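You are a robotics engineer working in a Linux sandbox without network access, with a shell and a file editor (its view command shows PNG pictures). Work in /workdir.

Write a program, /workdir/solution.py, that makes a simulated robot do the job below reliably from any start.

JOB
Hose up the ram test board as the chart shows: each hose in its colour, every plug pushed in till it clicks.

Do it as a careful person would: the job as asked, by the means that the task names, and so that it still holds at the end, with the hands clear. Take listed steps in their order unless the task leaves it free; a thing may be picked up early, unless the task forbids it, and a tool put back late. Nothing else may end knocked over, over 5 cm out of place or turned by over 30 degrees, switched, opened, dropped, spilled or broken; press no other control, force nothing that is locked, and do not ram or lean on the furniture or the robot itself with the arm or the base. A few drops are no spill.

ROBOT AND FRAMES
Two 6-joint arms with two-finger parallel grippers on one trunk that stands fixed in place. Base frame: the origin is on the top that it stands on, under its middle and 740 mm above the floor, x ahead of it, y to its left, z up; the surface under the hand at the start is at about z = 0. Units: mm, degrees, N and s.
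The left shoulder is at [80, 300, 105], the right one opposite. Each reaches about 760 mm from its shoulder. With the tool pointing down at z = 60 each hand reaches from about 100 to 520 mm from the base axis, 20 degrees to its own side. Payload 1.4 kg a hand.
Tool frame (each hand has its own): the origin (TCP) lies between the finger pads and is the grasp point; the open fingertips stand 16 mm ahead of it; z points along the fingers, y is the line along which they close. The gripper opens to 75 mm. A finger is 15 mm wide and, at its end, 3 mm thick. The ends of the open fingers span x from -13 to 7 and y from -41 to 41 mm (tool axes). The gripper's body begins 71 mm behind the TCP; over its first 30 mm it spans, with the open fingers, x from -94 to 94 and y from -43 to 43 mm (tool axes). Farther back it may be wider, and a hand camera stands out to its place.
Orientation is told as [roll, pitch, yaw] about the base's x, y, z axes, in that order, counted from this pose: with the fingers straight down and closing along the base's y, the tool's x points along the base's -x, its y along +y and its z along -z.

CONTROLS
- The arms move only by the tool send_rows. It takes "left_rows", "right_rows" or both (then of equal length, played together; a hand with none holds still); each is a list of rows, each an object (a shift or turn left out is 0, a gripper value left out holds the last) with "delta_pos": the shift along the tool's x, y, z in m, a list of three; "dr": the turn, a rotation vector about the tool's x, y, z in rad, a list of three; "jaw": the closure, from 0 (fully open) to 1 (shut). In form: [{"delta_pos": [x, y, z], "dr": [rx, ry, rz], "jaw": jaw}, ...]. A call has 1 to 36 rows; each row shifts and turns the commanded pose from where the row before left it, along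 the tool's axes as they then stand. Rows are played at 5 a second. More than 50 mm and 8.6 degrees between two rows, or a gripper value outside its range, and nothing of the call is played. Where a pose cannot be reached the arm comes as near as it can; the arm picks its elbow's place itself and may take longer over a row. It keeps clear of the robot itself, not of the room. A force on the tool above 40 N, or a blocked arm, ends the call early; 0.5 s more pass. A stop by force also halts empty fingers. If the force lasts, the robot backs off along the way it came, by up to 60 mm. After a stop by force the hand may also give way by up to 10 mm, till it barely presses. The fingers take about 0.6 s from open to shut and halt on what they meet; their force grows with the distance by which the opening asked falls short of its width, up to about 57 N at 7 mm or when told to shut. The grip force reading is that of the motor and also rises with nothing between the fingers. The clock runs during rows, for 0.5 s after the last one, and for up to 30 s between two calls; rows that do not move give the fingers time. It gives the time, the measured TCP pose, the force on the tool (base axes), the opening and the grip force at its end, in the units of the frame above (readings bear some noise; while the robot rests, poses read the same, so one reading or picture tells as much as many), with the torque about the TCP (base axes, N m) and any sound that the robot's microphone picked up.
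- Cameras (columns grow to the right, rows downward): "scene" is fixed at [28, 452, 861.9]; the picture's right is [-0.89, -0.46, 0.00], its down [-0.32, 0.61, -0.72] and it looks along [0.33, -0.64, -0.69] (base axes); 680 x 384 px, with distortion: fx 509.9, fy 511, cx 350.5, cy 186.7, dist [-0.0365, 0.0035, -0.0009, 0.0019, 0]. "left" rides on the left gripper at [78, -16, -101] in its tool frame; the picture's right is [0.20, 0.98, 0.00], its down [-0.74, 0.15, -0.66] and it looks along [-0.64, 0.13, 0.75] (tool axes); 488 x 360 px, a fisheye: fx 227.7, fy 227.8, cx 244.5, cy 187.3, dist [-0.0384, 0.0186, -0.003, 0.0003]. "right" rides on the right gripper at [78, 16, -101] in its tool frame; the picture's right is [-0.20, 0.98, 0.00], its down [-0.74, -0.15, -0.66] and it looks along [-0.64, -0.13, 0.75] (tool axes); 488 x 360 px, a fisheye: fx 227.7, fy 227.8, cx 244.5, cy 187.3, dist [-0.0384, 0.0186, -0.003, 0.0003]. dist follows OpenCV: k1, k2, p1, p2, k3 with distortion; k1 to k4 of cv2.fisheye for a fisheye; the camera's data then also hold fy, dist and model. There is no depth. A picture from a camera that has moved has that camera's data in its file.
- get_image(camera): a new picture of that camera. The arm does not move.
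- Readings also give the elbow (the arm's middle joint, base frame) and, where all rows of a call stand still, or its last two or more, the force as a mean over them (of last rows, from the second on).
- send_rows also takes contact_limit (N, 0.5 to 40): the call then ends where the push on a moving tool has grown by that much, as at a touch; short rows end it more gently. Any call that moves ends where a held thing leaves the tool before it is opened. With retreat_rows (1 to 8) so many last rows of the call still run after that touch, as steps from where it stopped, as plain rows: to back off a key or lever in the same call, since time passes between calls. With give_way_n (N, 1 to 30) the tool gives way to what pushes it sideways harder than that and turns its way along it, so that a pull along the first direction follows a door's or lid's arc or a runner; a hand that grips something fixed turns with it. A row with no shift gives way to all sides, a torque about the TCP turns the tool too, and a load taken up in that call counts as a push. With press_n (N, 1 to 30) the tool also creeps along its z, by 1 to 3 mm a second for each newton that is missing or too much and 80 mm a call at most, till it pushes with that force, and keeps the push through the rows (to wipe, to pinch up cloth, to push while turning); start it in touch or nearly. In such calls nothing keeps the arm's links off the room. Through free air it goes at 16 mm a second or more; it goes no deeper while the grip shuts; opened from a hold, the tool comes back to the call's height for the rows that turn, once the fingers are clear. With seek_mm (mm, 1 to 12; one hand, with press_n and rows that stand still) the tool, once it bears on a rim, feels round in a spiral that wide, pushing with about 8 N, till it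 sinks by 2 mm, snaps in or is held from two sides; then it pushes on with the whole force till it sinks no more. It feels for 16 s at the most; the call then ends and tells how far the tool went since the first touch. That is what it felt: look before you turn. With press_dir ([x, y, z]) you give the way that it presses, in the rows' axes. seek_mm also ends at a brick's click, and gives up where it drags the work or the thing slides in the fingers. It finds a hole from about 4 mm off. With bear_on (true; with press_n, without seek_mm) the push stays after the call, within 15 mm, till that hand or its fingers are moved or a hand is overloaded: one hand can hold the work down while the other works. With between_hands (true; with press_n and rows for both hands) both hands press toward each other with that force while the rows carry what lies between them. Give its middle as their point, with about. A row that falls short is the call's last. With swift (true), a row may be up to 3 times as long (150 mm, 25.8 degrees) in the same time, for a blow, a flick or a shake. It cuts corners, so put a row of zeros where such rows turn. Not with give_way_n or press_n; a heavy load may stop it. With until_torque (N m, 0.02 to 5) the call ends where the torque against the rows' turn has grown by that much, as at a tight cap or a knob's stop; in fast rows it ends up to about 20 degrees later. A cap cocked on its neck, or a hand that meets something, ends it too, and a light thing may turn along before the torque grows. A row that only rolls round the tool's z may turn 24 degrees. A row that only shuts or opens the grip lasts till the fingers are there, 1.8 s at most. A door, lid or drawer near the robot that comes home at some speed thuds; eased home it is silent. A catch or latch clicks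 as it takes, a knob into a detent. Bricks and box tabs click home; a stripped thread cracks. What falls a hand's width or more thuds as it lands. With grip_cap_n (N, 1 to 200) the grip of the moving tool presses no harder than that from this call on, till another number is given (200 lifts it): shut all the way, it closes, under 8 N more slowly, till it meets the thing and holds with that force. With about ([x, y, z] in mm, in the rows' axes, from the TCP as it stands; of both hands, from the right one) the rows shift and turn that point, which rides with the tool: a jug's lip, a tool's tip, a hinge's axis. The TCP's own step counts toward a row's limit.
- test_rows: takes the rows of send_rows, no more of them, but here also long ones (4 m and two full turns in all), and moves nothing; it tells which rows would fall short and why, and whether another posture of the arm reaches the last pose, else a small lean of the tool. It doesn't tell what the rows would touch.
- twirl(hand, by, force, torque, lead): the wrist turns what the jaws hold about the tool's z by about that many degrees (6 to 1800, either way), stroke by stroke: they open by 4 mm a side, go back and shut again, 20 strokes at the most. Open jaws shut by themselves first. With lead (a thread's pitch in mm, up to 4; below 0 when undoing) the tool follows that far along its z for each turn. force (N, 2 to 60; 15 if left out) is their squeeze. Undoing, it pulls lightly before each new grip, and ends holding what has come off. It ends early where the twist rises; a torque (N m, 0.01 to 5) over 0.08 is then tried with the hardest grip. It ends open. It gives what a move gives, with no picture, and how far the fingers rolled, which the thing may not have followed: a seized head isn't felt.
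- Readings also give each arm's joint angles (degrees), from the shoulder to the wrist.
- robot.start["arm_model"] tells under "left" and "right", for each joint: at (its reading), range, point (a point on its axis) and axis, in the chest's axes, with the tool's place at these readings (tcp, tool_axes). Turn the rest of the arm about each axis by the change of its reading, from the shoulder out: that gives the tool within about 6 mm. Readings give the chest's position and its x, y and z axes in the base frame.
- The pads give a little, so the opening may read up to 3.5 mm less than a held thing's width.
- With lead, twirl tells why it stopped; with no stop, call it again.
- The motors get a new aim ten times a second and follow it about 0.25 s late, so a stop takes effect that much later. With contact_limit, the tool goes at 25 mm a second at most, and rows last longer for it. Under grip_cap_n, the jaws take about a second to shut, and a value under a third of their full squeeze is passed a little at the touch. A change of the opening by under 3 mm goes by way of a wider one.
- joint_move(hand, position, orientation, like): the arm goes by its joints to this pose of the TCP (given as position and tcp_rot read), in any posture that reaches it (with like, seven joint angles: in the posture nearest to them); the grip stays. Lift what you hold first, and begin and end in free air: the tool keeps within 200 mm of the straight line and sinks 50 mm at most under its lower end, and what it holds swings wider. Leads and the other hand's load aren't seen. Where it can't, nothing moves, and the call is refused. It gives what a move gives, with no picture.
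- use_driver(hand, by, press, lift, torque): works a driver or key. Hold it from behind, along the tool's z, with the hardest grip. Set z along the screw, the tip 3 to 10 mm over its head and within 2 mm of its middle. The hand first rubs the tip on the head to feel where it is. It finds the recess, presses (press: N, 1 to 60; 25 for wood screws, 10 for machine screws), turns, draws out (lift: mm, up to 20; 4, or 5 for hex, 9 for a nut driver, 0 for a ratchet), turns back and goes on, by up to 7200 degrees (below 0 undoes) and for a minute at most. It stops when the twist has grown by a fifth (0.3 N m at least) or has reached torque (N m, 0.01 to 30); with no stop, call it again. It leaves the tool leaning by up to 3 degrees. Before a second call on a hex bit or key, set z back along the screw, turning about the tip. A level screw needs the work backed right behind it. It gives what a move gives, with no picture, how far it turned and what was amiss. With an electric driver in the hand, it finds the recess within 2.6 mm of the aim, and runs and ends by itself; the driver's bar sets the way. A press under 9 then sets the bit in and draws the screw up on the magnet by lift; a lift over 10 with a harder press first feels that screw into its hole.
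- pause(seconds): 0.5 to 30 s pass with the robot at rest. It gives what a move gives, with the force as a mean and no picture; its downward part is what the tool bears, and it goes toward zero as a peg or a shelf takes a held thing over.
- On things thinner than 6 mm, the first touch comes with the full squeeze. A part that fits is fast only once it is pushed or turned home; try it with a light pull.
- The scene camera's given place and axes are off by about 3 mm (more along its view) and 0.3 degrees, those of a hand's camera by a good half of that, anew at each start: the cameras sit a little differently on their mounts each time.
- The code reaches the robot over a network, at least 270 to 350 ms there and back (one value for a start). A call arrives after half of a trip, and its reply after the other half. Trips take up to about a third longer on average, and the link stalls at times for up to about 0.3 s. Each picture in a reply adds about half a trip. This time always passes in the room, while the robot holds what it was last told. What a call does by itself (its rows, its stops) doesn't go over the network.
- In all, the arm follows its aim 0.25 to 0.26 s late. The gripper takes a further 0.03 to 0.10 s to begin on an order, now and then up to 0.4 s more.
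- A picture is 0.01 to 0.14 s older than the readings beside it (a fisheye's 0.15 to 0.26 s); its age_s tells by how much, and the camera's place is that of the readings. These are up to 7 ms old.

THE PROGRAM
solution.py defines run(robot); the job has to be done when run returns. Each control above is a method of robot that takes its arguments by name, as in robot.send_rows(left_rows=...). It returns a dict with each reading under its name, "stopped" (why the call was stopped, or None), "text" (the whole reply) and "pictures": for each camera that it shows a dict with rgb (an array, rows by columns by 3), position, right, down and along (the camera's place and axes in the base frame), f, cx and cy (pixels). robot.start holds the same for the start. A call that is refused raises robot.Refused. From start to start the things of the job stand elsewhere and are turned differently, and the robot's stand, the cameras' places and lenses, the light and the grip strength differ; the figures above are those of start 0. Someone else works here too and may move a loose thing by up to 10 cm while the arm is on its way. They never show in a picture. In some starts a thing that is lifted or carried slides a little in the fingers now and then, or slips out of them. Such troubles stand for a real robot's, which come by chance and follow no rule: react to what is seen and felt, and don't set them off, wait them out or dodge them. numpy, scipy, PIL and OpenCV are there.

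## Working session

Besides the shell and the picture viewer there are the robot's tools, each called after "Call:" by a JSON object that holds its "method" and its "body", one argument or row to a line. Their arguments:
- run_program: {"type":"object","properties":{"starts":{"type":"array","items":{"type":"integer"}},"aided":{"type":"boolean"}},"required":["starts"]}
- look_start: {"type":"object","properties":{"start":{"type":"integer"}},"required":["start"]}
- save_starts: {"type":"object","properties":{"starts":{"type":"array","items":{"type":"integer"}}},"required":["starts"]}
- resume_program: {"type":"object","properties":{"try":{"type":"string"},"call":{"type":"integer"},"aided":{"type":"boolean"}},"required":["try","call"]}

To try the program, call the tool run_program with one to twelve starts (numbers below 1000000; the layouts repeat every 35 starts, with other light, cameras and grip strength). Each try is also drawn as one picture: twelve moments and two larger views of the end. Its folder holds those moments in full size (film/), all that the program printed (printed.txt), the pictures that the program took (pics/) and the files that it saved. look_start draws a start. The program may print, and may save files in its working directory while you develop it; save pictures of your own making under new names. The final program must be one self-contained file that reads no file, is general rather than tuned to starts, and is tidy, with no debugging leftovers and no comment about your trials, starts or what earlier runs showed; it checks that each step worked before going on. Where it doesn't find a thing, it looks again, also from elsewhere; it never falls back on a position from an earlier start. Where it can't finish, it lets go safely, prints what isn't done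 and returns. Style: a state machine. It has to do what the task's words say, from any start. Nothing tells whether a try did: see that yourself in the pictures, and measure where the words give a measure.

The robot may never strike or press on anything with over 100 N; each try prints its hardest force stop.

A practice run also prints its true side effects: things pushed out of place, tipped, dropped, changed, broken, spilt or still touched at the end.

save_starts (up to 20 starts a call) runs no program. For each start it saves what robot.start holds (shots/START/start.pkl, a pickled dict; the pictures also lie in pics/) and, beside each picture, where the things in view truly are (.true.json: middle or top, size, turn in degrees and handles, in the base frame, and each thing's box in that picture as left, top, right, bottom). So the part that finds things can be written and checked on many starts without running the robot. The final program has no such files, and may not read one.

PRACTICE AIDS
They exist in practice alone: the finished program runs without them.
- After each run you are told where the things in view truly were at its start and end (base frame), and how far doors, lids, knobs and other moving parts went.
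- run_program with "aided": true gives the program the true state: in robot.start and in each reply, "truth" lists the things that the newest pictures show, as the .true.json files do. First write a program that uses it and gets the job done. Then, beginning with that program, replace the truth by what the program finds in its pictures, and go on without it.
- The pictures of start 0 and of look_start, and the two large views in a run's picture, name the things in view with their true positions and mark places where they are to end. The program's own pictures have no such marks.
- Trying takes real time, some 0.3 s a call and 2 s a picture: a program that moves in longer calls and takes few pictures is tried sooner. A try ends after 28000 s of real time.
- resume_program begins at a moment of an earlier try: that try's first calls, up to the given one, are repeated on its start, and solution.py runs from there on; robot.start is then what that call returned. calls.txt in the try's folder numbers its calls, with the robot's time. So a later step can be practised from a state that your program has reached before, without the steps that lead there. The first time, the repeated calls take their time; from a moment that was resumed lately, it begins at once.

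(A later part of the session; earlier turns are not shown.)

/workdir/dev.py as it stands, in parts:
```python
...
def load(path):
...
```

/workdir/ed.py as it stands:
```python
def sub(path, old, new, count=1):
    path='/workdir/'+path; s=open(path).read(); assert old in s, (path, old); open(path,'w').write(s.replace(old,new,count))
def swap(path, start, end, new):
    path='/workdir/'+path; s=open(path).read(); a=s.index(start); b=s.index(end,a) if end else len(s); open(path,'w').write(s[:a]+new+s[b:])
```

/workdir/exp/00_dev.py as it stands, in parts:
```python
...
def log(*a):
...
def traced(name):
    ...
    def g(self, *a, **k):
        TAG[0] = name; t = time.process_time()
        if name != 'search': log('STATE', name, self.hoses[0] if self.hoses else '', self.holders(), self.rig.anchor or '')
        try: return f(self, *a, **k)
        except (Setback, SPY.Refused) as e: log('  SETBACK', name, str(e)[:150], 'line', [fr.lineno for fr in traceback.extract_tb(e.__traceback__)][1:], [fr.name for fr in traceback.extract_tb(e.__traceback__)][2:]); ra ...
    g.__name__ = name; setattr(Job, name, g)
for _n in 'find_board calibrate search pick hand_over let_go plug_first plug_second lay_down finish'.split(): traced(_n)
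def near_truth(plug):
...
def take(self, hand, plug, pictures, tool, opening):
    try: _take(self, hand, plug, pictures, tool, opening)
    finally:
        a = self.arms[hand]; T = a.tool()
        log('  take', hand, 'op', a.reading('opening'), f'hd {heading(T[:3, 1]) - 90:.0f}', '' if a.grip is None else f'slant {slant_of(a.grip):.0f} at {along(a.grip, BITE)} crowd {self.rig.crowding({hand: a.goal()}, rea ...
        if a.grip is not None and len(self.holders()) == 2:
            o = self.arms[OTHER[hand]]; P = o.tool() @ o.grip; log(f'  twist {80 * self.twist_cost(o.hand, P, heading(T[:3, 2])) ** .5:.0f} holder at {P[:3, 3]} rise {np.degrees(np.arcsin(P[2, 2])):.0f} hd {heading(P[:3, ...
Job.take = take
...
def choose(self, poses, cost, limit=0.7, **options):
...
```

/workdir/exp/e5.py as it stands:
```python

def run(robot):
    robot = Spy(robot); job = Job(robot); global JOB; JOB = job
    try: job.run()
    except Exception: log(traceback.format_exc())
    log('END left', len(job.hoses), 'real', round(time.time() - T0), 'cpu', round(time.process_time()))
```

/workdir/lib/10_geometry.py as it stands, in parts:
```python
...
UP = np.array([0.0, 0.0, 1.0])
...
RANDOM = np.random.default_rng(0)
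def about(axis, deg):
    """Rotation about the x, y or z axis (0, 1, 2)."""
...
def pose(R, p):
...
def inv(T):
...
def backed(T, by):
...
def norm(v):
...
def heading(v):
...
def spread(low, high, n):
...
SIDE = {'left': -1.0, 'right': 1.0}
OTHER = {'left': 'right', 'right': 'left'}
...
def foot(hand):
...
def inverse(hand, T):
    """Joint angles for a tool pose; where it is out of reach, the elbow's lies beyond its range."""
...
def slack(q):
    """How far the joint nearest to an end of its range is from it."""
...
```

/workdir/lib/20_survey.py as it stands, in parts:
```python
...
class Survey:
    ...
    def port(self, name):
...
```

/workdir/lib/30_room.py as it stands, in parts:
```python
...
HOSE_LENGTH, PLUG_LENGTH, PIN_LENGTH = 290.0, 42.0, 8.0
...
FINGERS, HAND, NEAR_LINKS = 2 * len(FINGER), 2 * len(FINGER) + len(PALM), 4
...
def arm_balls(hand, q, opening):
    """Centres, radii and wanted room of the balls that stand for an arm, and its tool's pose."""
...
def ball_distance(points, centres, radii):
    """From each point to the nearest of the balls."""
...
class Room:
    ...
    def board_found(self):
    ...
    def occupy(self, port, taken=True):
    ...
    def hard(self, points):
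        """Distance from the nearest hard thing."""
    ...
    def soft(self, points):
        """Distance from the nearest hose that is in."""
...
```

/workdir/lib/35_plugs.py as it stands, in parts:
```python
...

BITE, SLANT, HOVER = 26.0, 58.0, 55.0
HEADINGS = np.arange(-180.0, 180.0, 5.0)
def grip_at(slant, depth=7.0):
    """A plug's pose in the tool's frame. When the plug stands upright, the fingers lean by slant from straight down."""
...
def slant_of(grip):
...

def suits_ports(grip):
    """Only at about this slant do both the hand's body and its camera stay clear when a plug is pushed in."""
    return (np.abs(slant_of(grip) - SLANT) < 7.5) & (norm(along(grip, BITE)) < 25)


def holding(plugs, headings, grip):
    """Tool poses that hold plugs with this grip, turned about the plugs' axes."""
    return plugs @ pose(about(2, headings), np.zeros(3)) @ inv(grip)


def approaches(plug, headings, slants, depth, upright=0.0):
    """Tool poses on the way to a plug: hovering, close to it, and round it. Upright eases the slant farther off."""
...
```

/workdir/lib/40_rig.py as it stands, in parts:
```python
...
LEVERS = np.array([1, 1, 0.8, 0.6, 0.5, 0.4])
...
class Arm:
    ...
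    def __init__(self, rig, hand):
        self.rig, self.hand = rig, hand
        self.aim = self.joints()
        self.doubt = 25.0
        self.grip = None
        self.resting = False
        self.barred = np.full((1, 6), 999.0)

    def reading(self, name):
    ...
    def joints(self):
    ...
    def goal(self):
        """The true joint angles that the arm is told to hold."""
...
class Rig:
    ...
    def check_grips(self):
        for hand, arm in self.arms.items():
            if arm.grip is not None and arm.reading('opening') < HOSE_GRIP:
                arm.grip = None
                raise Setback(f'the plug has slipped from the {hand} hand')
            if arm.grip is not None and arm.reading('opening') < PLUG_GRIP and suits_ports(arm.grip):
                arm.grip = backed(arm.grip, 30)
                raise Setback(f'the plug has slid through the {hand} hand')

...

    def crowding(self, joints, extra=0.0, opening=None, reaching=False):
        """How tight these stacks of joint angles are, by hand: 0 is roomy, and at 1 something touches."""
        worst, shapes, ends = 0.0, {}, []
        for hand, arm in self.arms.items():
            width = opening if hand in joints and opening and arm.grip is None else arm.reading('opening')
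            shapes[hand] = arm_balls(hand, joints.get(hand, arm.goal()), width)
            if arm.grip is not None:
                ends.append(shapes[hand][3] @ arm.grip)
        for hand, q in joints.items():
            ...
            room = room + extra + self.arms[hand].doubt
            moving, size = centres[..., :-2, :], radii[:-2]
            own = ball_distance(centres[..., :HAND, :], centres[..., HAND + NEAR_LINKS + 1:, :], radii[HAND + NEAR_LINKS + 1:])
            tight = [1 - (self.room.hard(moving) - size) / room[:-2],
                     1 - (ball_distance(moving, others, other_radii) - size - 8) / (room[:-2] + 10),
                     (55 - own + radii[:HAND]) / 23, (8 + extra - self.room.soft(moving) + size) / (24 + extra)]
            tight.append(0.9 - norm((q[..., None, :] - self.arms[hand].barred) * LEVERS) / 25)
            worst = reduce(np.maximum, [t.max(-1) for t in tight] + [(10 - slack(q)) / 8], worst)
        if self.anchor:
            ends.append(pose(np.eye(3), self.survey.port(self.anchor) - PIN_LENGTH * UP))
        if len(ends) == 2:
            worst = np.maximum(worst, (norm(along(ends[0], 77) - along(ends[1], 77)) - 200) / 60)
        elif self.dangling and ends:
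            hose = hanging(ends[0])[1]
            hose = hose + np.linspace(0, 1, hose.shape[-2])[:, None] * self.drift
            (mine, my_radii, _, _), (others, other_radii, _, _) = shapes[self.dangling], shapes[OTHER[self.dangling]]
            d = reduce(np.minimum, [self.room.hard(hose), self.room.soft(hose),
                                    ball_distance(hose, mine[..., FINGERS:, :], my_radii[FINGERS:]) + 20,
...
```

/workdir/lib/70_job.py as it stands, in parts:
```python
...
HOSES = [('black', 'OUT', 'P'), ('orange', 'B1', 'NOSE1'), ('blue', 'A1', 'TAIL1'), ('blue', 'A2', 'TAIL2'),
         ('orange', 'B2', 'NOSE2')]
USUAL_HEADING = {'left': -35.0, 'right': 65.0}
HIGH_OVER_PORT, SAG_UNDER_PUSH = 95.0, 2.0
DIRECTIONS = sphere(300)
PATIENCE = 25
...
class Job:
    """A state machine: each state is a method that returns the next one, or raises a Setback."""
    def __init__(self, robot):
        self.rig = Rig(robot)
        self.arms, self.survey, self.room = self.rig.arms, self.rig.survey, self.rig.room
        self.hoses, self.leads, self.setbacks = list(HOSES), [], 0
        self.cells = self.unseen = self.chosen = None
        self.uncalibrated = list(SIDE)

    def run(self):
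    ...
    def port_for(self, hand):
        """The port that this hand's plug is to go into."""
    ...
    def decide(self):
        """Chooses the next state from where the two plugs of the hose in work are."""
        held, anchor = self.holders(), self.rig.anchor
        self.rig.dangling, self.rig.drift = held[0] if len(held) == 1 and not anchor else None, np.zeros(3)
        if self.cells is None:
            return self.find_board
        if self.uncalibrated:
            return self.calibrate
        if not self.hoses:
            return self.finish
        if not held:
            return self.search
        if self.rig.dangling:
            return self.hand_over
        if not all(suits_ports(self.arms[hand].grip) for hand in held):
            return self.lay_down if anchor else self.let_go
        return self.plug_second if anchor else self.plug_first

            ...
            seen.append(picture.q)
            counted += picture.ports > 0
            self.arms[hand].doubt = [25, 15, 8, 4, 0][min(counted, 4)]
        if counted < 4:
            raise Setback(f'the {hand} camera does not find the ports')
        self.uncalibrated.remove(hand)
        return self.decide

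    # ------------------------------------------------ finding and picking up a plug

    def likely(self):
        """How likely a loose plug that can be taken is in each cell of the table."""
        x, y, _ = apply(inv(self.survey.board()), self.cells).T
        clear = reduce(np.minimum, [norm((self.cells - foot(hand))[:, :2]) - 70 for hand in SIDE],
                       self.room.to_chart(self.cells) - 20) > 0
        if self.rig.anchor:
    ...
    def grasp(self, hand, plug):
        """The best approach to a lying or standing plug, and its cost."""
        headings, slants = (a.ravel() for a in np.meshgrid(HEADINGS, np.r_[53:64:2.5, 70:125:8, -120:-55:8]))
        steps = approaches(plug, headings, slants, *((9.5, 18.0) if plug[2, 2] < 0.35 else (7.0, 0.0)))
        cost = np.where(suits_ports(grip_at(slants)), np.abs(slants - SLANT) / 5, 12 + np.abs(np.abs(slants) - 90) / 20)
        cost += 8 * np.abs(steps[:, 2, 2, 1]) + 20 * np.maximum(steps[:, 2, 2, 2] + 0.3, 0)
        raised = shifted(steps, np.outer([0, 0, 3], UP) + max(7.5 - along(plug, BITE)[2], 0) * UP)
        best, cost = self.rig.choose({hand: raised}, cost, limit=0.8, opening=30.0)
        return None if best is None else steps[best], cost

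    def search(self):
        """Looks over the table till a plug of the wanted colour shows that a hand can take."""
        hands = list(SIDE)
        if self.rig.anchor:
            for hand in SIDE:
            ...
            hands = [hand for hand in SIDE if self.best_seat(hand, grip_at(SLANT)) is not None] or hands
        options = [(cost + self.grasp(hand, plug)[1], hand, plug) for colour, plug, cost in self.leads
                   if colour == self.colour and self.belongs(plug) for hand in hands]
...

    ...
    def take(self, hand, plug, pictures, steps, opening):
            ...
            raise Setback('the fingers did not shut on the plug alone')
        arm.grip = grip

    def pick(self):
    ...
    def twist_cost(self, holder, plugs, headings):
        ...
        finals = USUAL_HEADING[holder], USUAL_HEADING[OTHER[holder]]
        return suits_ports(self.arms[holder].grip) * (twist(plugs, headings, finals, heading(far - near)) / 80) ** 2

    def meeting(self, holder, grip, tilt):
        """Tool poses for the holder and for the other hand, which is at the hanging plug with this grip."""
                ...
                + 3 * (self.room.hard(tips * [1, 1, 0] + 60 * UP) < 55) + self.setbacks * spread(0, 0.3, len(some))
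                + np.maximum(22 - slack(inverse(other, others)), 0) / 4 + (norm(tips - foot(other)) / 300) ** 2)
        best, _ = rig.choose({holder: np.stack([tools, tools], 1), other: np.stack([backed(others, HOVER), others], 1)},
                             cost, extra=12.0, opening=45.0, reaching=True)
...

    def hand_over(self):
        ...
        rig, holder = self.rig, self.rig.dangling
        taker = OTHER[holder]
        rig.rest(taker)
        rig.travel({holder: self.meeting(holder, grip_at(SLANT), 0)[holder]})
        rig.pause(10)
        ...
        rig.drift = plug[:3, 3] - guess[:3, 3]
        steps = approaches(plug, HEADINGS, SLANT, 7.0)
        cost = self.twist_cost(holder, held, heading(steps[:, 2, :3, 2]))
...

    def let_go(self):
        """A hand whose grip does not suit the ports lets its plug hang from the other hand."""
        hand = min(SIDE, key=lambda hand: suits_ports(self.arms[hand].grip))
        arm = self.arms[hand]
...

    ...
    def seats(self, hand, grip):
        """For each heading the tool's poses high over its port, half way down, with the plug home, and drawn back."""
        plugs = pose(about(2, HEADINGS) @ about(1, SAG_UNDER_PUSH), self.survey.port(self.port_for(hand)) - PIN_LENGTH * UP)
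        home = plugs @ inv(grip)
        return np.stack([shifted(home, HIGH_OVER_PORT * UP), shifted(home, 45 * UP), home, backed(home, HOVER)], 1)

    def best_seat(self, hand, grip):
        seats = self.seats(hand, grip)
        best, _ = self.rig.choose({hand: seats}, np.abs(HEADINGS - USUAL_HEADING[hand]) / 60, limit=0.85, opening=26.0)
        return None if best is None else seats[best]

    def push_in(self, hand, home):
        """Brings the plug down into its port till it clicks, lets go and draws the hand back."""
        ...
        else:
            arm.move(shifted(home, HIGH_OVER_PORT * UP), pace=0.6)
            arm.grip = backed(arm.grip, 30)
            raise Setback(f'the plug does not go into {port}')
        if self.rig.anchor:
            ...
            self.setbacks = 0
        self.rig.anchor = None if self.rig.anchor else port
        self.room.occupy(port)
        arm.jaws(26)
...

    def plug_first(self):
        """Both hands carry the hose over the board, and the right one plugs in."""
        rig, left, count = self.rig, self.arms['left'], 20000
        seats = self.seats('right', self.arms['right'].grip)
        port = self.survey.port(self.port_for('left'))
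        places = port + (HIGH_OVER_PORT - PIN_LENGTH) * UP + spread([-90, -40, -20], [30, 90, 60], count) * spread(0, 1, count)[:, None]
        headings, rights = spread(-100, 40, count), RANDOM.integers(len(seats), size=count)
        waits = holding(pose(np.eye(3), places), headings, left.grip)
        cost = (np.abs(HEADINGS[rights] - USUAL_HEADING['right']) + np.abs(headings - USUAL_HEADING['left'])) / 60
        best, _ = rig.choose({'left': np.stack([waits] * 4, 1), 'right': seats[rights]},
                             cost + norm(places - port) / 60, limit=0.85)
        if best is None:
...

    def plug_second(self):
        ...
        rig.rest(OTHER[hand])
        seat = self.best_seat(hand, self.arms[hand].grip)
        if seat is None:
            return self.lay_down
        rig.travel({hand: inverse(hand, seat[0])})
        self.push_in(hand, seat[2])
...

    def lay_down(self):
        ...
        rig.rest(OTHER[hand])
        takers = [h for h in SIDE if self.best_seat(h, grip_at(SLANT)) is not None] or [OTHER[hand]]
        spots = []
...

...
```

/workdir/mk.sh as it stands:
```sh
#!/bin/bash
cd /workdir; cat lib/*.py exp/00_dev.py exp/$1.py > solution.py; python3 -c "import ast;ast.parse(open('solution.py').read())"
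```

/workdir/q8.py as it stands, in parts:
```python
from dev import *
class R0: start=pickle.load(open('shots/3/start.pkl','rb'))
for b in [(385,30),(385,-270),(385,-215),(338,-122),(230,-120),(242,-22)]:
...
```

```bash
cd /workdir; cat > q9.py <<'E'
from dev import *
import itertools, functools
class R0: start=pickle.load(open('shots/3/start.pkl','rb'))
NAMES=['K','O1','B1','B2','O2']
for b in [(230,-120),(228,-166),(242,-22),(284,-169),(336,-166),(340,-226),(385,-215),(385,-270),(380,-120)]:
    J=Job(R0); rig=J.rig; J.survey.x[3:]=0; J.survey.x[:2]=b; J.room.board_found(); print('board',b)
    for h,a in J.arms.items(): a.doubt=0; a.aim=np.array([-70.,-30,125,45,90,0])
    @functools.lru_cache(None)
    def one(done,h,port):
        J.room.free[:]=True; J.room.links=[HOSES[i][1:] for i in done]
        for l in J.room.links:
            for p in l: J.room.occupy(p)
        J.port_for=lambda hand:port; best=(9,0,0)
        for sl in (51,55,61):
            q=inverse(h,J.seats(h,grip_at(float(sl)))); ok=np.flatnonzero(slack(q).min(1)>3)
            if len(ok):
                t=rig.crowding({h:q[ok]},opening=20.).max(1); i=t.argmin(); best=min(best,(round(float(t[i]),1),sl,int(HEADINGS[ok[i]])))
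        return best
    def step(done,i):
        _,m,r=HOSES[i]; a={(h,p):one(done,h,p) for h in SIDE for p in (m,r)}
        opts=[(a[h1,m][0]**4+a[h2,r][0]**4+(0.3 if h1==h2 else 0.02 if h1=='right' else 0),f'{NAMES[i]}[{h1[0]}{a[h1,m]} {h2[0]}{a[h2,r]}]'.replace(', ',',')) for h1 in SIDE for h2 in SIDE]
        return min(opts)
    res=[]
    for perm in itertools.permutations(range(5)):
        if perm.index(1)>perm.index(2): continue
        S=[step(tuple(sorted(perm[:k])),perm[k]) for k in range(5)]; res.append((round(sum(s[0] for s in S),2),' '.join(s[1] for s in S)))
    print('  std',*res[0]); 
    for r in sorted(res)[:2]: print('  ',*r)
E
time python3 q9.py
```

```text
board (230, -120)
  std 1.11 K[l(0.0,51,-135) r(0.0,51,20)] O1[l(0.2,51,-125) r(0.0,51,65)] B1[r(0.4,61,10) l(0.7,51,-110)] B2[l(0.8,51,-75) r(0.0,51,65)] O2[l(0.8,51,-70) r(0.0,51,55)]
   0.26 O2[l(0.0,51,-125) r(0.0,51,55)] B2[l(0.0,51,-110) r(0.0,51,5)] O1[l(0.0,51,-80) r(0.0,51,5)] B1[l(0.0,61,-65) r(0.7,61,-25)] K[r(0.0,51,45) l(0.0,51,-95)]
   0.29 O2[l(0.0,51,-125) r(0.0,51,55)] B2[l(0.0,51,-110) r(0.0,51,5)] O1[l(0.0,51,-80) r(0.0,51,5)] K[l(0.0,51,-135) r(0.0,51,20)] B1[r(0.4,61,10) l(0.7,51,-110)]
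board (228, -166)
  std 1.14 K[l(0.0,51,-140) r(0.0,51,10)] O1[l(0.2,51,-125) r(0.0,51,65)] B1[r(0.5,51,0) l(0.7,51,-110)] B2[l(0.8,51,-75) r(0.0,51,60)] O2[l(0.8,51,-70) r(0.0,51,45)]
   0.24 O2[l(0.0,51,-115) r(0.0,51,-50)] B2[l(0.0,51,-110) r(0.0,51,0)] O1[l(0.0,51,-80) r(0.0,51,5)] B1[l(0.1,61,-70) r(0.7,61,-25)] K[l(0.0,51,-140) r(0.2,61,10)]
   0.32 O2[l(0.0,51,-115) r(0.0,51,-50)] B2[l(0.0,51,-110) r(0.0,51,0)] O1[l(0.0,51,-80) r(0.0,51,5)] K[l(0.0,51,-140) r(0.0,51,10)] B1[r(0.5,51,0) l(0.7,51,-110)]
board (242, -22)
  std 0.73 K[l(0.0,51,-110) r(0.0,51,45)] O1[l(0.1,51,-50) r(0.0,51,65)] B1[r(0.7,55,30) l(0.7,51,-110)] B2[r(0.0,51,10) l(0.6,51,15)] O2[r(0.0,51,95) l(0.5,51,-120)]
   0.25 O1[l(0.0,51,-125) r(0.0,51,5)] B1[l(0.0,55,-40) r(0.0,51,110)] B2[r(0.0,51,10) l(0.6,51,15)] K[r(0.0,51,60) l(0.0,51,-95)] O2[r(0.0,51,95) l(0.5,51,-120)]
   0.25 O1[l(0.0,51,-125) r(0.0,51,5)] B1[l(0.0,55,-40) r(0.0,51,110)] B2[r(0.0,51,10) l(0.6,51,15)] O2[r(0.0,51,95) l(0.5,51,-120)] K[r(0.0,51,60) l(0.0,51,-95)]
board (284, -169)
  std 0.9 K[l(0.0,51,-130) r(0.0,51,-10)] O1[l(0.0,51,-45) r(0.0,51,65)] B1[l(0.6,51,-25) r(0.1,51,80)] B2[r(0.5,51,65) r(0.0,51,60)] O2[l(0.8,51,-70) r(0.0,51,35)]
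   0.24 O2[l(0.0,51,-80) r(0.0,51,-60)] B2[l(0.0,51,-110) r(0.0,51,-45)] O1[l(0.0,51,-80) r(0.0,51,-30)] B1[l(0.0,55,-35) r(0.7,61,-25)] K[l(0.0,51,-130) r(0.1,61,0)]
   0.26 K[l(0.0,51,-130) r(0.0,51,-10)] O2[l(0.0,51,-80) r(0.0,51,-60)] B2[l(0.0,51,-110) r(0.0,51,5)] O1[l(0.0,51,-45) r(0.0,51,110)] B1[r(0.1,61,-5) l(0.7,51,-110)]
board (336, -166)
  std 0.31 K[l(0.0,51,-125) r(0.0,51,-25)] O1[l(0.0,51,-45) r(0.0,51,65)] B1[l(0.3,55,-5) r(0.1,51,80)] B2[l(0.2,55,-20) r(0.0,51,60)] O2[r(0.0,51,45) r(0.0,51,25)]
   0.0 O1[l(0.0,51,-120) r(0.0,51,-35)] B1[l(0.0,55,-35) r(0.1,51,80)] K[l(0.0,51,-125) r(0.0,55,-25)] O2[l(0.0,51,-55) r(0.0,51,5)] B2[l(0.2,55,-20) r(0.2,51,25)]
   0.0 O1[l(0.0,51,-120) r(0.0,51,-35)] B1[l(0.0,55,-35) r(0.1,51,80)] O2[l(0.0,51,-55) r(0.0,51,5)] B2[l(0.2,55,-20) r(0.2,51,25)] K[l(0.0,51,-125) r(0.0,55,-25)]
board (340, -226)
  std 0.63 K[l(0.0,51,-125) r(0.0,51,-35)] O1[l(0.0,51,-45) r(0.0,51,65)] B1[l(0.4,61,-20) r(0.1,51,80)] B2[r(0.0,51,40) r(0.0,51,60)] O2[r(0.0,51,30) r(0.0,51,25)]
   0.25 O2[l(0.3,61,-70) r(0.0,51,-65)] B2[l(0.0,55,-75) r(0.0,51,-60)] O1[l(0.0,51,-80) r(0.0,51,-40)] B1[l(0.0,55,-35) r(0.7,61,-25)] K[l(0.0,51,-125) r(0.0,55,-30)]
   0.39 O1[l(0.0,51,-80) r(0.0,51,-40)] B1[l(0.0,55,-35) r(0.1,51,80)] K[l(0.0,51,-125) r(0.0,55,-30)] O2[l(0.5,61,-65) r(0.0,51,5)] B2[r(0.4,51,-25) r(0.2,51,25)]
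board (385, -215)
  std 0.6 K[l(0.0,51,-120) r(0.0,51,-40)] O1[l(0.0,51,-45) r(0.0,51,65)] B1[l(0.1,61,-5) r(0.1,51,80)] B2[r(0.0,51,35) r(0.0,51,60)] O2[r(0.0,51,30) r(0.0,51,25)]
   0.54 B2[l(0.0,55,-75) r(0.0,51,-60)] O1[l(0.0,51,-80) r(0.0,51,-40)] B1[l(0.0,55,-35) r(0.7,61,-25)] K[l(0.0,51,-120) r(0.0,51,-40)] O2[r(0.0,51,30) r(0.0,51,25)]
   0.54 B2[l(0.0,55,-75) r(0.0,51,-60)] O1[l(0.0,51,-80) r(0.0,51,-40)] B1[l(0.0,55,-35) r(0.7,61,-25)] O2[r(0.0,51,30) r(0.0,51,25)] K[l(0.0,51,-120) r(0.0,51,-40)]
board (385, -270)
  std 0.73 K[l(0.0,51,-120) r(0.0,51,-50)] O1[l(0.1,61,-45) r(0.0,51,-50)] B1[l(0.6,61,-25) r(0.1,51,80)] B2[r(0.0,51,20) r(0.0,51,60)] O2[r(0.0,51,30) r(0.0,51,25)]
   0.6 O1[l(0.0,61,-70) r(0.0,51,-50)] B1[l(0.0,55,-35) r(0.1,51,80)] B2[r(0.0,51,20) r(0.0,51,60)] K[l(0.0,51,-120) r(0.0,51,-50)] O2[r(0.0,51,30) r(0.0,51,25)]
   0.6 O1[l(0.0,61,-70) r(0.0,51,-50)] B1[l(0.0,55,-35) r(0.1,51,80)] B2[r(0.0,51,20) r(0.0,51,60)] O2[r(0.0,51,30) r(0.0,51,25)] K[l(0.0,51,-120) r(0.0,51,-50)]
board (380, -120)
  std 0.0 K[l(0.0,51,-115) r(0.0,51,-30)] O1[l(0.0,51,-45) r(0.0,51,65)] B1[l(0.1,61,-5) r(0.1,51,80)] B2[l(0.0,61,-10) r(0.0,51,60)] O2[l(0.2,61,-15) r(0.0,51,25)]
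   0.0 K[l(0.0,51,-115) r(0.0,51,-30)] O1[l(0.0,51,-45) r(0.0,51,65)] B1[l(0.1,61,-5) r(0.1,51,80)] B2[l(0.0,61,-10) r(0.0,51,60)] O2[l(0.2,61,-15) r(0.0,51,25)]
   0.0 K[l(0.0,51,-115) r(0.0,51,-30)] O1[l(0.0,51,-45) r(0.0,51,65)] B1[l(0.1,61,-5) r(0.1,51,80)] O2[l(0.0,51,-55) r(0.0,51,5)] B2[l(0.0,61,-10) r(0.2,51,25)]
real	2m15.202s
user	2m2.215s
sys	0m6.021s
```

```bash
cd /workdir; python3 - <<'E'
from ed import *
R='lib/40_rig.py'; J='lib/70_job.py'; P='lib/35_plugs.py'
swap(R,'    def crowding(self','        if self.anchor:\n','''    def crowding(self, joints, extra=0.0, opening=None, reaching=False, alone=False):
        """How tight these stacks of joint angles are, by hand: 0 is roomy, and at 1 something touches.

        A hand that is reaching may touch the hanging hose; one that is alone minds neither that nor the other arm."""
        worst, shapes, ends = 0.0, {}, []
        for hand, arm in self.arms.items():
            width = opening if hand in joints and opening and arm.grip is None else arm.reading('opening')
            shapes[hand] = arm_balls(hand, joints.get(hand, arm.goal()), width)
            if arm.grip is not None:
                ends.append(shapes[hand][3] @ arm.grip)
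        for hand, q in joints.items():
            (centres, radii, room, _), (others, other_radii, _, _) = shapes[hand], shapes[OTHER[hand]]
            room = room + extra + self.arms[hand].doubt
            moving, size = centres[..., :-2, :], radii[:-2]
            own = ball_distance(centres[..., :HAND, :], centres[..., HAND + NEAR_LINKS + 1:, :], radii[HAND + NEAR_LINKS + 1:])
            tight = [1 - (self.room.hard(moving) - size) / room[:-2], (55 - own + radii[:HAND]) / 23,
                     0.9 - norm((q[..., None, :] - self.arms[hand].barred) * LEVERS) / 25]
            if not alone:
                tight.append(1 - (ball_distance(moving, others, other_radii) - size - 8) / (room[:-2] + 10))
            pushed = np.maximum(8 + extra - self.room.soft(moving) + size, 0).sum(-1)
            worst = reduce(np.maximum, [t.max(-1) for t in tight] + [(10 - slack(q)) / 8, 0.8 * pushed / (pushed + 35)], worst)
        if alone:
            return worst
''')
sub(R,'''        self.grip = None
        self.resting''','''        self.grip, self.sure = None, True
        self.resting''')
sub(R,'''PLUG_GRIP and suits_ports(arm.grip):
                arm.grip = backed(arm.grip, 30)''','''PLUG_GRIP and arm.sure:
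                arm.grip, arm.sure = backed(arm.grip, 25), False''')
swap(P,'def suits_ports','def holding','')
sub(P,'BITE, SLANT, HOVER = 26.0, 58.0, 55.0','''BITE, HOVER = 26.0, 55.0
SLANTS = np.arange(52.0, 64.1, 2.0)  # at others, the hand's body meets the hose or its camera the table''')
sub(J,'''        self.uncalibrated = list(SIDE)
''','''        self.uncalibrated, self.slant_costs = list(SIDE), None
''')
sub(J,'''        if not held:
            return self.search''','''        if self.slant_costs is None:
            return self.plan
        if not held:
            return self.search''')
sub(J,"if not all(suits_ports(self.arms[hand].grip) for hand in held):","if not all(map(self.holds_well, held)):")
sub(J,'''    # ------------------------------------------------ finding and picking up a plug
''','''    def plan(self):
        """Works out for each hand how well each slant of grip would suit its next port."""
        self.slant_costs = {hand: np.array([self.best_seat(hand, grip_at(slant))[1] + abs(slant - 57) / 5 for slant in SLANTS])
                            for hand in SIDE}
        return self.decide

    def reaches(self, hand):
        return np.isfinite(self.slant_costs[hand]).any()

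    def suiting(self, hand):
        """For each slant, by how much it is worse than the best."""
        return self.slant_costs[hand] - self.slant_costs[hand].min() if self.reaches(hand) else np.abs(SLANTS - 57) / 5

    def holds_well(self, hand):
        arm = self.arms[hand]
        if not self.reaches(hand):
            return not self.rig.anchor and arm.sure and 45 < slant_of(arm.grip) < 75
        return arm.sure and 47 < slant_of(arm.grip) < 66 and self.best_seat(hand, arm.grip)[0] is not None

    # ------------------------------------------------ finding and picking up a plug
''')
swap(J,"        headings, slants = (a.ravel()","        cost += 8 * np.abs(steps",'''        others = np.r_[70:125:8, -120:-55:8]
        costs = np.r_[np.minimum(self.suiting(hand), 14), 12 + np.abs(np.abs(others) - 90) / 20]
        headings, slants, cost = (a.flatten() for a in np.broadcast_arrays(HEADINGS[:, None], np.r_[SLANTS, others], costs))
        steps = approaches(plug, headings, slants, *((9.5, 18.0) if plug[2, 2] < 0.35 else (7.0, 0.0)))
''')
sub(J,"limit=0.8, opening=30.0)","limit=0.8, opening=30.0, alone=True)")
swap(J,"        hands = list(SIDE)\n","        options = [(cost","        hands = [hand for hand in SIDE if self.reaches(hand) or not self.rig.anchor]\n")
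sub(J,"        arm.grip = grip\n","        arm.grip, arm.sure = grip, True\n")
sub(J,"return suits_ports(self.arms[holder].grip) * (twist","return self.holds_well(holder) * (twist")
sub(J,"""        taker = OTHER[holder]
""","""        taker = OTHER[holder]
        slant = SLANTS[self.suiting(taker).argmin()]
""")
sub(J,"self.meeting(holder, grip_at(SLANT), 0)","self.meeting(holder, grip_at(slant), 0)")
sub(J,"approaches(plug, HEADINGS, SLANT, 7.0)","approaches(plug, HEADINGS, slant, 7.0)")
sub(J,"hand = min(SIDE, key=lambda hand: suits_ports(self.arms[hand].grip))","hand = min(SIDE, key=self.holds_well)")
swap(J,"        best, _ = self.rig.choose({hand: seats}","    def push_in",'''        best, cost = self.rig.choose({hand: seats}, np.abs(HEADINGS - USUAL_HEADING[hand]) / 60, limit=0.85, opening=20.0,
                                     alone=True)
        return None if best is None else seats[best], cost

''')
sub(J,"            arm.grip = backed(arm.grip, 30)\n","            arm.sure = False\n")
sub(J,"        self.rig.anchor = None if self.rig.anchor else port\n","        self.rig.anchor, self.slant_costs = None if self.rig.anchor else port, None\n")
sub(J,'''        seat = self.best_seat(hand, self.arms[hand].grip)
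        if seat is None:
            return self.lay_down
''','''        seat, _ = self.best_seat(hand, self.arms[hand].grip)
''')
sub(J,"takers = [h for h in SIDE if self.best_seat(h, grip_at(SLANT)) is not None] or [OTHER[hand]]","takers = [taker for taker in SIDE if self.reaches(taker)] or [hand]")
sub(J,"        rig, left, count = self.rig, self.arms['left'], 20000\n        seats = self.seats('right', self.arms['right'].grip)\n","""        rig, left, count = self.rig, self.arms['left'], 3000
        seats = self.seats('right', self.arms['right'].grip)
        tight = rig.crowding({'right': inverse('right', seats)}, alone=True).max(1)
""")
sub(J,"headings, rights = spread(-100, 40, count), RANDOM.integers(len(seats), size=count)","headings, rights = spread(-130, 40, count), RANDOM.choice(np.flatnonzero(tight < min(tight.min() + 0.3, 0.85)), count)")
sub(J,"cost + norm(places - port) / 60, limit=0.85)","cost + norm(places - port) / 60, limit=0.85)")
sub('exp/00_dev.py',"find_board calibrate search","find_board calibrate plan search")
sub('exp/00_dev.py',"if name != 'search': log","if name not in ('search', 'plan'): log")
E
./mk.sh e5; time python3 mock.py 3 >/dev/null; cat /tmp/mock_start3/log.txt | grep -v -E "exact|found|inspect" | cut -c1-230
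```

```text
[0 0] STATE find_board ('black', 'OUT', 'P') [] 
[4 16] STATE calibrate ('black', 'OUT', 'P') [] 
[21 64] STATE calibrate ('black', 'OUT', 'P') [] 
[44 133] STATE pick ('black', 'OUT', 'P') [] 
[53 156]   take left op 14.9 hd 6 slant 60 at [-5.   0.   9.5] crowd 0.95
[55 165] STATE hand_over ('black', 'OUT', 'P') ['left'] 
[68 213]   take right op 14.9 hd 15 slant 56 at [-5.  0.  7.] crowd 0.36
[68 213]   twist 2 holder at [294.5  -5.4 336.1] rise 59 hd -123
[68 213] STATE plug_first ('black', 'OUT', 'P') ['left', 'right'] 
[72 224]   press right P SNAP hd 75 crowd 0.00 from [-0.  0.  8.] to [-0.  0.  8.] turned [0. 0. 0.] op 14.9
[74 228] STATE plug_second ('black', 'OUT', 'P') ['left'] P
[79 243]   press left OUT SNAP hd -45 crowd 0.00 from [-0. -0.  8.] to [-0. -0.  8.] turned [0. 0. 0.] op 14.9
[83 253] STATE pick ('orange', 'B1', 'NOSE1') [] 
[93 281]   take right op 14.9 hd -7 slant 60 at [-5.   0.   9.5] crowd 0.95
[95 289] STATE hand_over ('orange', 'B1', 'NOSE1') ['right'] 
[107 338]   take left op 14.9 hd -125 slant 56 at [-5.  0.  7.] crowd 0.35
[107 338]   twist 20 holder at [233.2  74.4 356.9] rise 32 hd -174
[107 338] STATE plug_first ('orange', 'B1', 'NOSE1') ['left', 'right'] 
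[107 338]   NO CHOICE plug_first 1500 [2.39, 2.35, 2.27, 2.43] arm -19@42 left [ 32.  28.  68.  82.  34. -89.] tcp [339.  -6. 167.] slack 6; arm -19@29 soft -17@39 right [ 63.  32.  85.  19. 133.  35.] tcp [384. 127.  91.] slack 4
[107 338]   SETBACK plug_first the port cannot be reached line [1348] []
[107 338] STATE plug_first ('orange', 'B1', 'NOSE1') ['left', 'right'] 
[107 338]   NO CHOICE plug_first 1500 [1.12, 1.44, 2.29, 2.33] arm -25@46 left [ 73.  -7. 122.  18. 125.  28.] tcp [243. -31. 138.] slack 53; arm -25@49 soft -17@39 right [ 63.  32.  85.  19. 133.  35.] tcp [384. 127.  91.] slack 
[107 338]   SETBACK plug_first the port cannot be reached line [1348] []
[107 338] STATE plug_first ('orange', 'B1', 'NOSE1') ['left', 'right'] 
[107 338]   NO CHOICE plug_first 1500 [2.37, 2.4, 2.13, 2.17] arm -20@43 soft 14@32 left [ 26.  19.  79.  72.  35. -78.] tcp [352.  29. 175.] slack 16; arm -20@32 soft -23@40 right [ 58.  38.  73.  23. 129.  31.] tcp [430. 135. 10
[107 338]   SETBACK plug_first the port cannot be reached line [1348] []
[107 338] STATE plug_first ('orange', 'B1', 'NOSE1') ['left', 'right'] 
[107 338]   NO CHOICE plug_first 1500 [2.36, 2.41, 2.17, 2.35] arm -20@42 soft 13@43 left [ 28.  13.  87.  59.  37. -64.] tcp [348.  19. 179.] slack 29; arm -20@39 soft -23@40 right [ 58.  38.  73.  23. 129.  31.] tcp [430. 135. 1
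[107 338]   SETBACK plug_first the port cannot be reached line [1348] []
[107 338] STATE plug_first ('orange', 'B1', 'NOSE1') ['left', 'right'] 
[107 338]   NO CHOICE plug_first 1500 [2.45, 2.51, 2.24, 2.3] arm -22@32 soft 15@43 left [ 28.  14.  85.  64.  36. -70.] tcp [344.  26. 182.] slack 24; arm -22@44 soft -23@40 right [ 58.  38.  73.  23. 129.  31.] tcp [430. 135. 10
[107 338]   SETBACK plug_first the port cannot be reached line [1348] []
[107 338] STATE finish ('orange', 'B1', 'NOSE1') ['left', 'right'] 
[113 356] END left 4 real 74 cpu 68
real	1m15.635s
user	1m3.294s
sys	0m4.666s
```

```bash
cd /workdir; python3 - <<'E'
from ed import *
R='lib/40_rig.py'; J='lib/70_job.py'; P='lib/35_plugs.py'
sub(R,'''            worst = reduce(np.maximum, [t.max(-1) for t in tight] + [(10 - slack(q)) / 8, 0.8 * pushed / (pushed + 35)], worst)''',
'''            yielding = (0.62 + extra / 40) * pushed / (pushed + 20 + 2 * extra)
            worst = reduce(np.maximum, [t.max(-1) for t in tight] + [(10 - slack(q)) / 8, yielding], worst)''')
sub(J,"USUAL_HEADING = {'left': -35.0, 'right': 65.0}","USUAL_HEADING = {'left': -35.0, 'right': 65.0}\nSEAT_HEADINGS = {'left': np.arange(-125.0, 21.0, 5.0), 'right': np.arange(15.0, 121.0, 5.0)}")
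sub(J,"plugs = pose(about(2, HEADINGS) @ about(1, SAG_UNDER_PUSH), self.survey.port(self.port_for(hand)) - PIN_LENGTH * UP)\n        home = plugs @ inv(grip)",
"tip = self.survey.port(self.port_for(hand)) - PIN_LENGTH * UP\n        home = pose(about(2, SEAT_HEADINGS[hand]) @ about(1, SAG_UNDER_PUSH), tip) @ inv(grip)")
swap(J,"        best, cost = self.rig.choose({hand: seats}","        return None if best is None else seats",'''        cost = np.abs(SEAT_HEADINGS[hand] - USUAL_HEADING[hand]) / 120
        best, cost = self.rig.choose({hand: seats}, cost, opening=20.0, alone=True)
''')
sub(J,"tight < min(tight.min() + 0.3, 0.85)","tight < tight.min() + 0.25")
sub(J,"cost = (np.abs(HEADINGS[rights] - USUAL_HEADING['right']) + np.abs(headings - USUAL_HEADING['left'])) / 60","cost = (np.abs(SEAT_HEADINGS['right'][rights] - USUAL_HEADING['right']) + np.abs(headings - USUAL_HEADING['left'])) / 90")
E
./mk.sh e5; cat > mk_all.sh <<'E'
#!/bin/bash
cd /workdir; echo "$@" | tr ' ' '\n' | OMP_NUM_THREADS=1 OPENBLAS_NUM_THREADS=1 xargs -P2 -I{} sh -c 'python3 mock.py {} > /tmp/mock{}.out 2>&1'
for s in "$@"; do echo "$s: $(grep -h 'hoses known' /tmp/mock$s.out) $(grep -E 'STATE' /tmp/mock_start$s/log.txt | grep -v -E 'calibrate|find_board' | awk '{print $4}' | sed 's/hand_over/H/;s/pick/p/;s/plug_first/1/;s/plug_second/2/;s/let_go/LG/;s/lay_down/LD/;s/finish/F/' | tr -d '\n') $(tail -1 /tmp/mock_start$s/log.txt)"; grep SETBACK /tmp/mock_start$s/log.txt | cut -d' ' -f5- | cut -c1-110| sort | uniq -c; done
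E
chmod +x mk_all.sh; time ./mk_all.sh 3 7;  cat /tmp/mock_start3/log.txt | grep -E "take|twist|press" | cut -c1-80
```

```text
3:  pH12pH12pH12pH12pH12F [236 761] END left 0 real 76 cpu 74
7:  pH12pHLGH12pHLGLGLGLGLGH12pH12pHLGH12F [319 1075] END left 0 real 204 cpu 199
      4 SETBACK let_go there is no free way for the arm line [1294, 905, 1449, 900] ['travel', 'route', 'route']
[53 156]   take left op 14.9 hd 6 slant 60 at [-5.   0.   9.5] crowd 0.95
[68 213]   take right op 14.9 hd 15 slant 56 at [-5.  0.  7.] crowd 0.36
[68 213]   twist 2 holder at [294.5  -5.4 336.1] rise 59 hd -123
[72 224]   press right P SNAP hd 70 crowd 0.00 from [-0.  0.  8.] to [-0.  0.  8
[79 242]   press left OUT SNAP hd -45 crowd 0.00 from [-0. -0.  8.] to [-0. -0. 
[95 291]   take right op 14.9 hd -7 slant 56 at [-5.   0.   9.5] crowd 1.09
[108 347]   take left op 14.9 hd -130 slant 56 at [-5.  0.  7.] crowd 0.36
[108 347]   twist 41 holder at [241.   99.9 344.3] rise 14 hd -166
[114 368]   press right NOSE1 SNAP hd 75 crowd 0.15 from [-0.  0.  8.] to [-0.  
[121 387]   press left B1 SNAP hd -35 crowd 0.00 from [-0.  0.  8.] to [-0.  0. 
[132 415]   take left op 14.9 hd 23 slant 60 at [-5.   0.   9.5] crowd 1.33
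[146 472]   take right op 14.9 hd -260 slant 54 at [-5.  0.  7.] crowd 0.39
[146 472]   twist 0 holder at [  38.  -128.2  358.2] rise -2 hd 9
[151 489]   press right TAIL1 SNAP hd 75 crowd 0.02 from [-0.  0.  8.] to [-0.  
[158 507]   press left A1 SNAP hd -5 crowd 0.00 from [-0.  0.  8.] to [-0.  0.  
[170 540]   take right op 14.9 hd -18 slant 60 at [-5.   0.   9.5] crowd 1.33
[184 596]   take left op 14.9 hd -30 slant 58 at [-5.  0.  7.] crowd 0.34
[184 596]   twist 25 holder at [306.4 169.7 292.6] rise 47 hd -155
[188 611]   press right TAIL2 SNAP hd 70 crowd 0.00 from [-0.  0.  8.] to [-0.  
[195 629]   press left A2 SNAP hd -15 crowd 0.00 from [-0.  0.  8.] to [-0.  0. 
[207 662]   take right op 14.9 hd 6 slant 64 at [-5.   0.   9.5] crowd 0.93
[222 719]   take left op 14.9 hd -40 slant 58 at [-5.  0.  7.] crowd 0.31
[222 719]   twist 8 holder at [292.6 105.8 339. ] rise 51 hd -172
[226 733]   press right NOSE2 SNAP hd 65 crowd 0.00 from [-0.  0.  8.] to [-0.  
[233 752]   press left B2 SNAP hd -10 crowd 0.00 from [-0.  0.  8.] to [-0.  0. 
real	3m25.068s
user	4m30.409s
sys	0m3.584s
```

```bash
cd /workdir; python3 - <<'E'
from ed import *
J='lib/70_job.py'
sub(J,"heading(far - near)) / 80) ** 2","heading(far - near)) / 110) ** 2")
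sub('exp/00_dev.py',"{80 * self.twist_cost","{110 * self.twist_cost")
sub(J,"+ (norm(tips - foot(other)) / 300) ** 2)","+ (norm(tips - foot(other)) / 300) ** 2\n                + np.maximum(15 - slack(inverse(holder, tools)), 0) / 4 + np.maximum(140 - tools[:, 0, 3], 0) / 30)")
sub('exp/e5.py',"    try: job.run()","    global PATIENCE; PATIENCE = 5\n    try: job.run()")
E
./mk.sh e5
```

```text
(no output)
```

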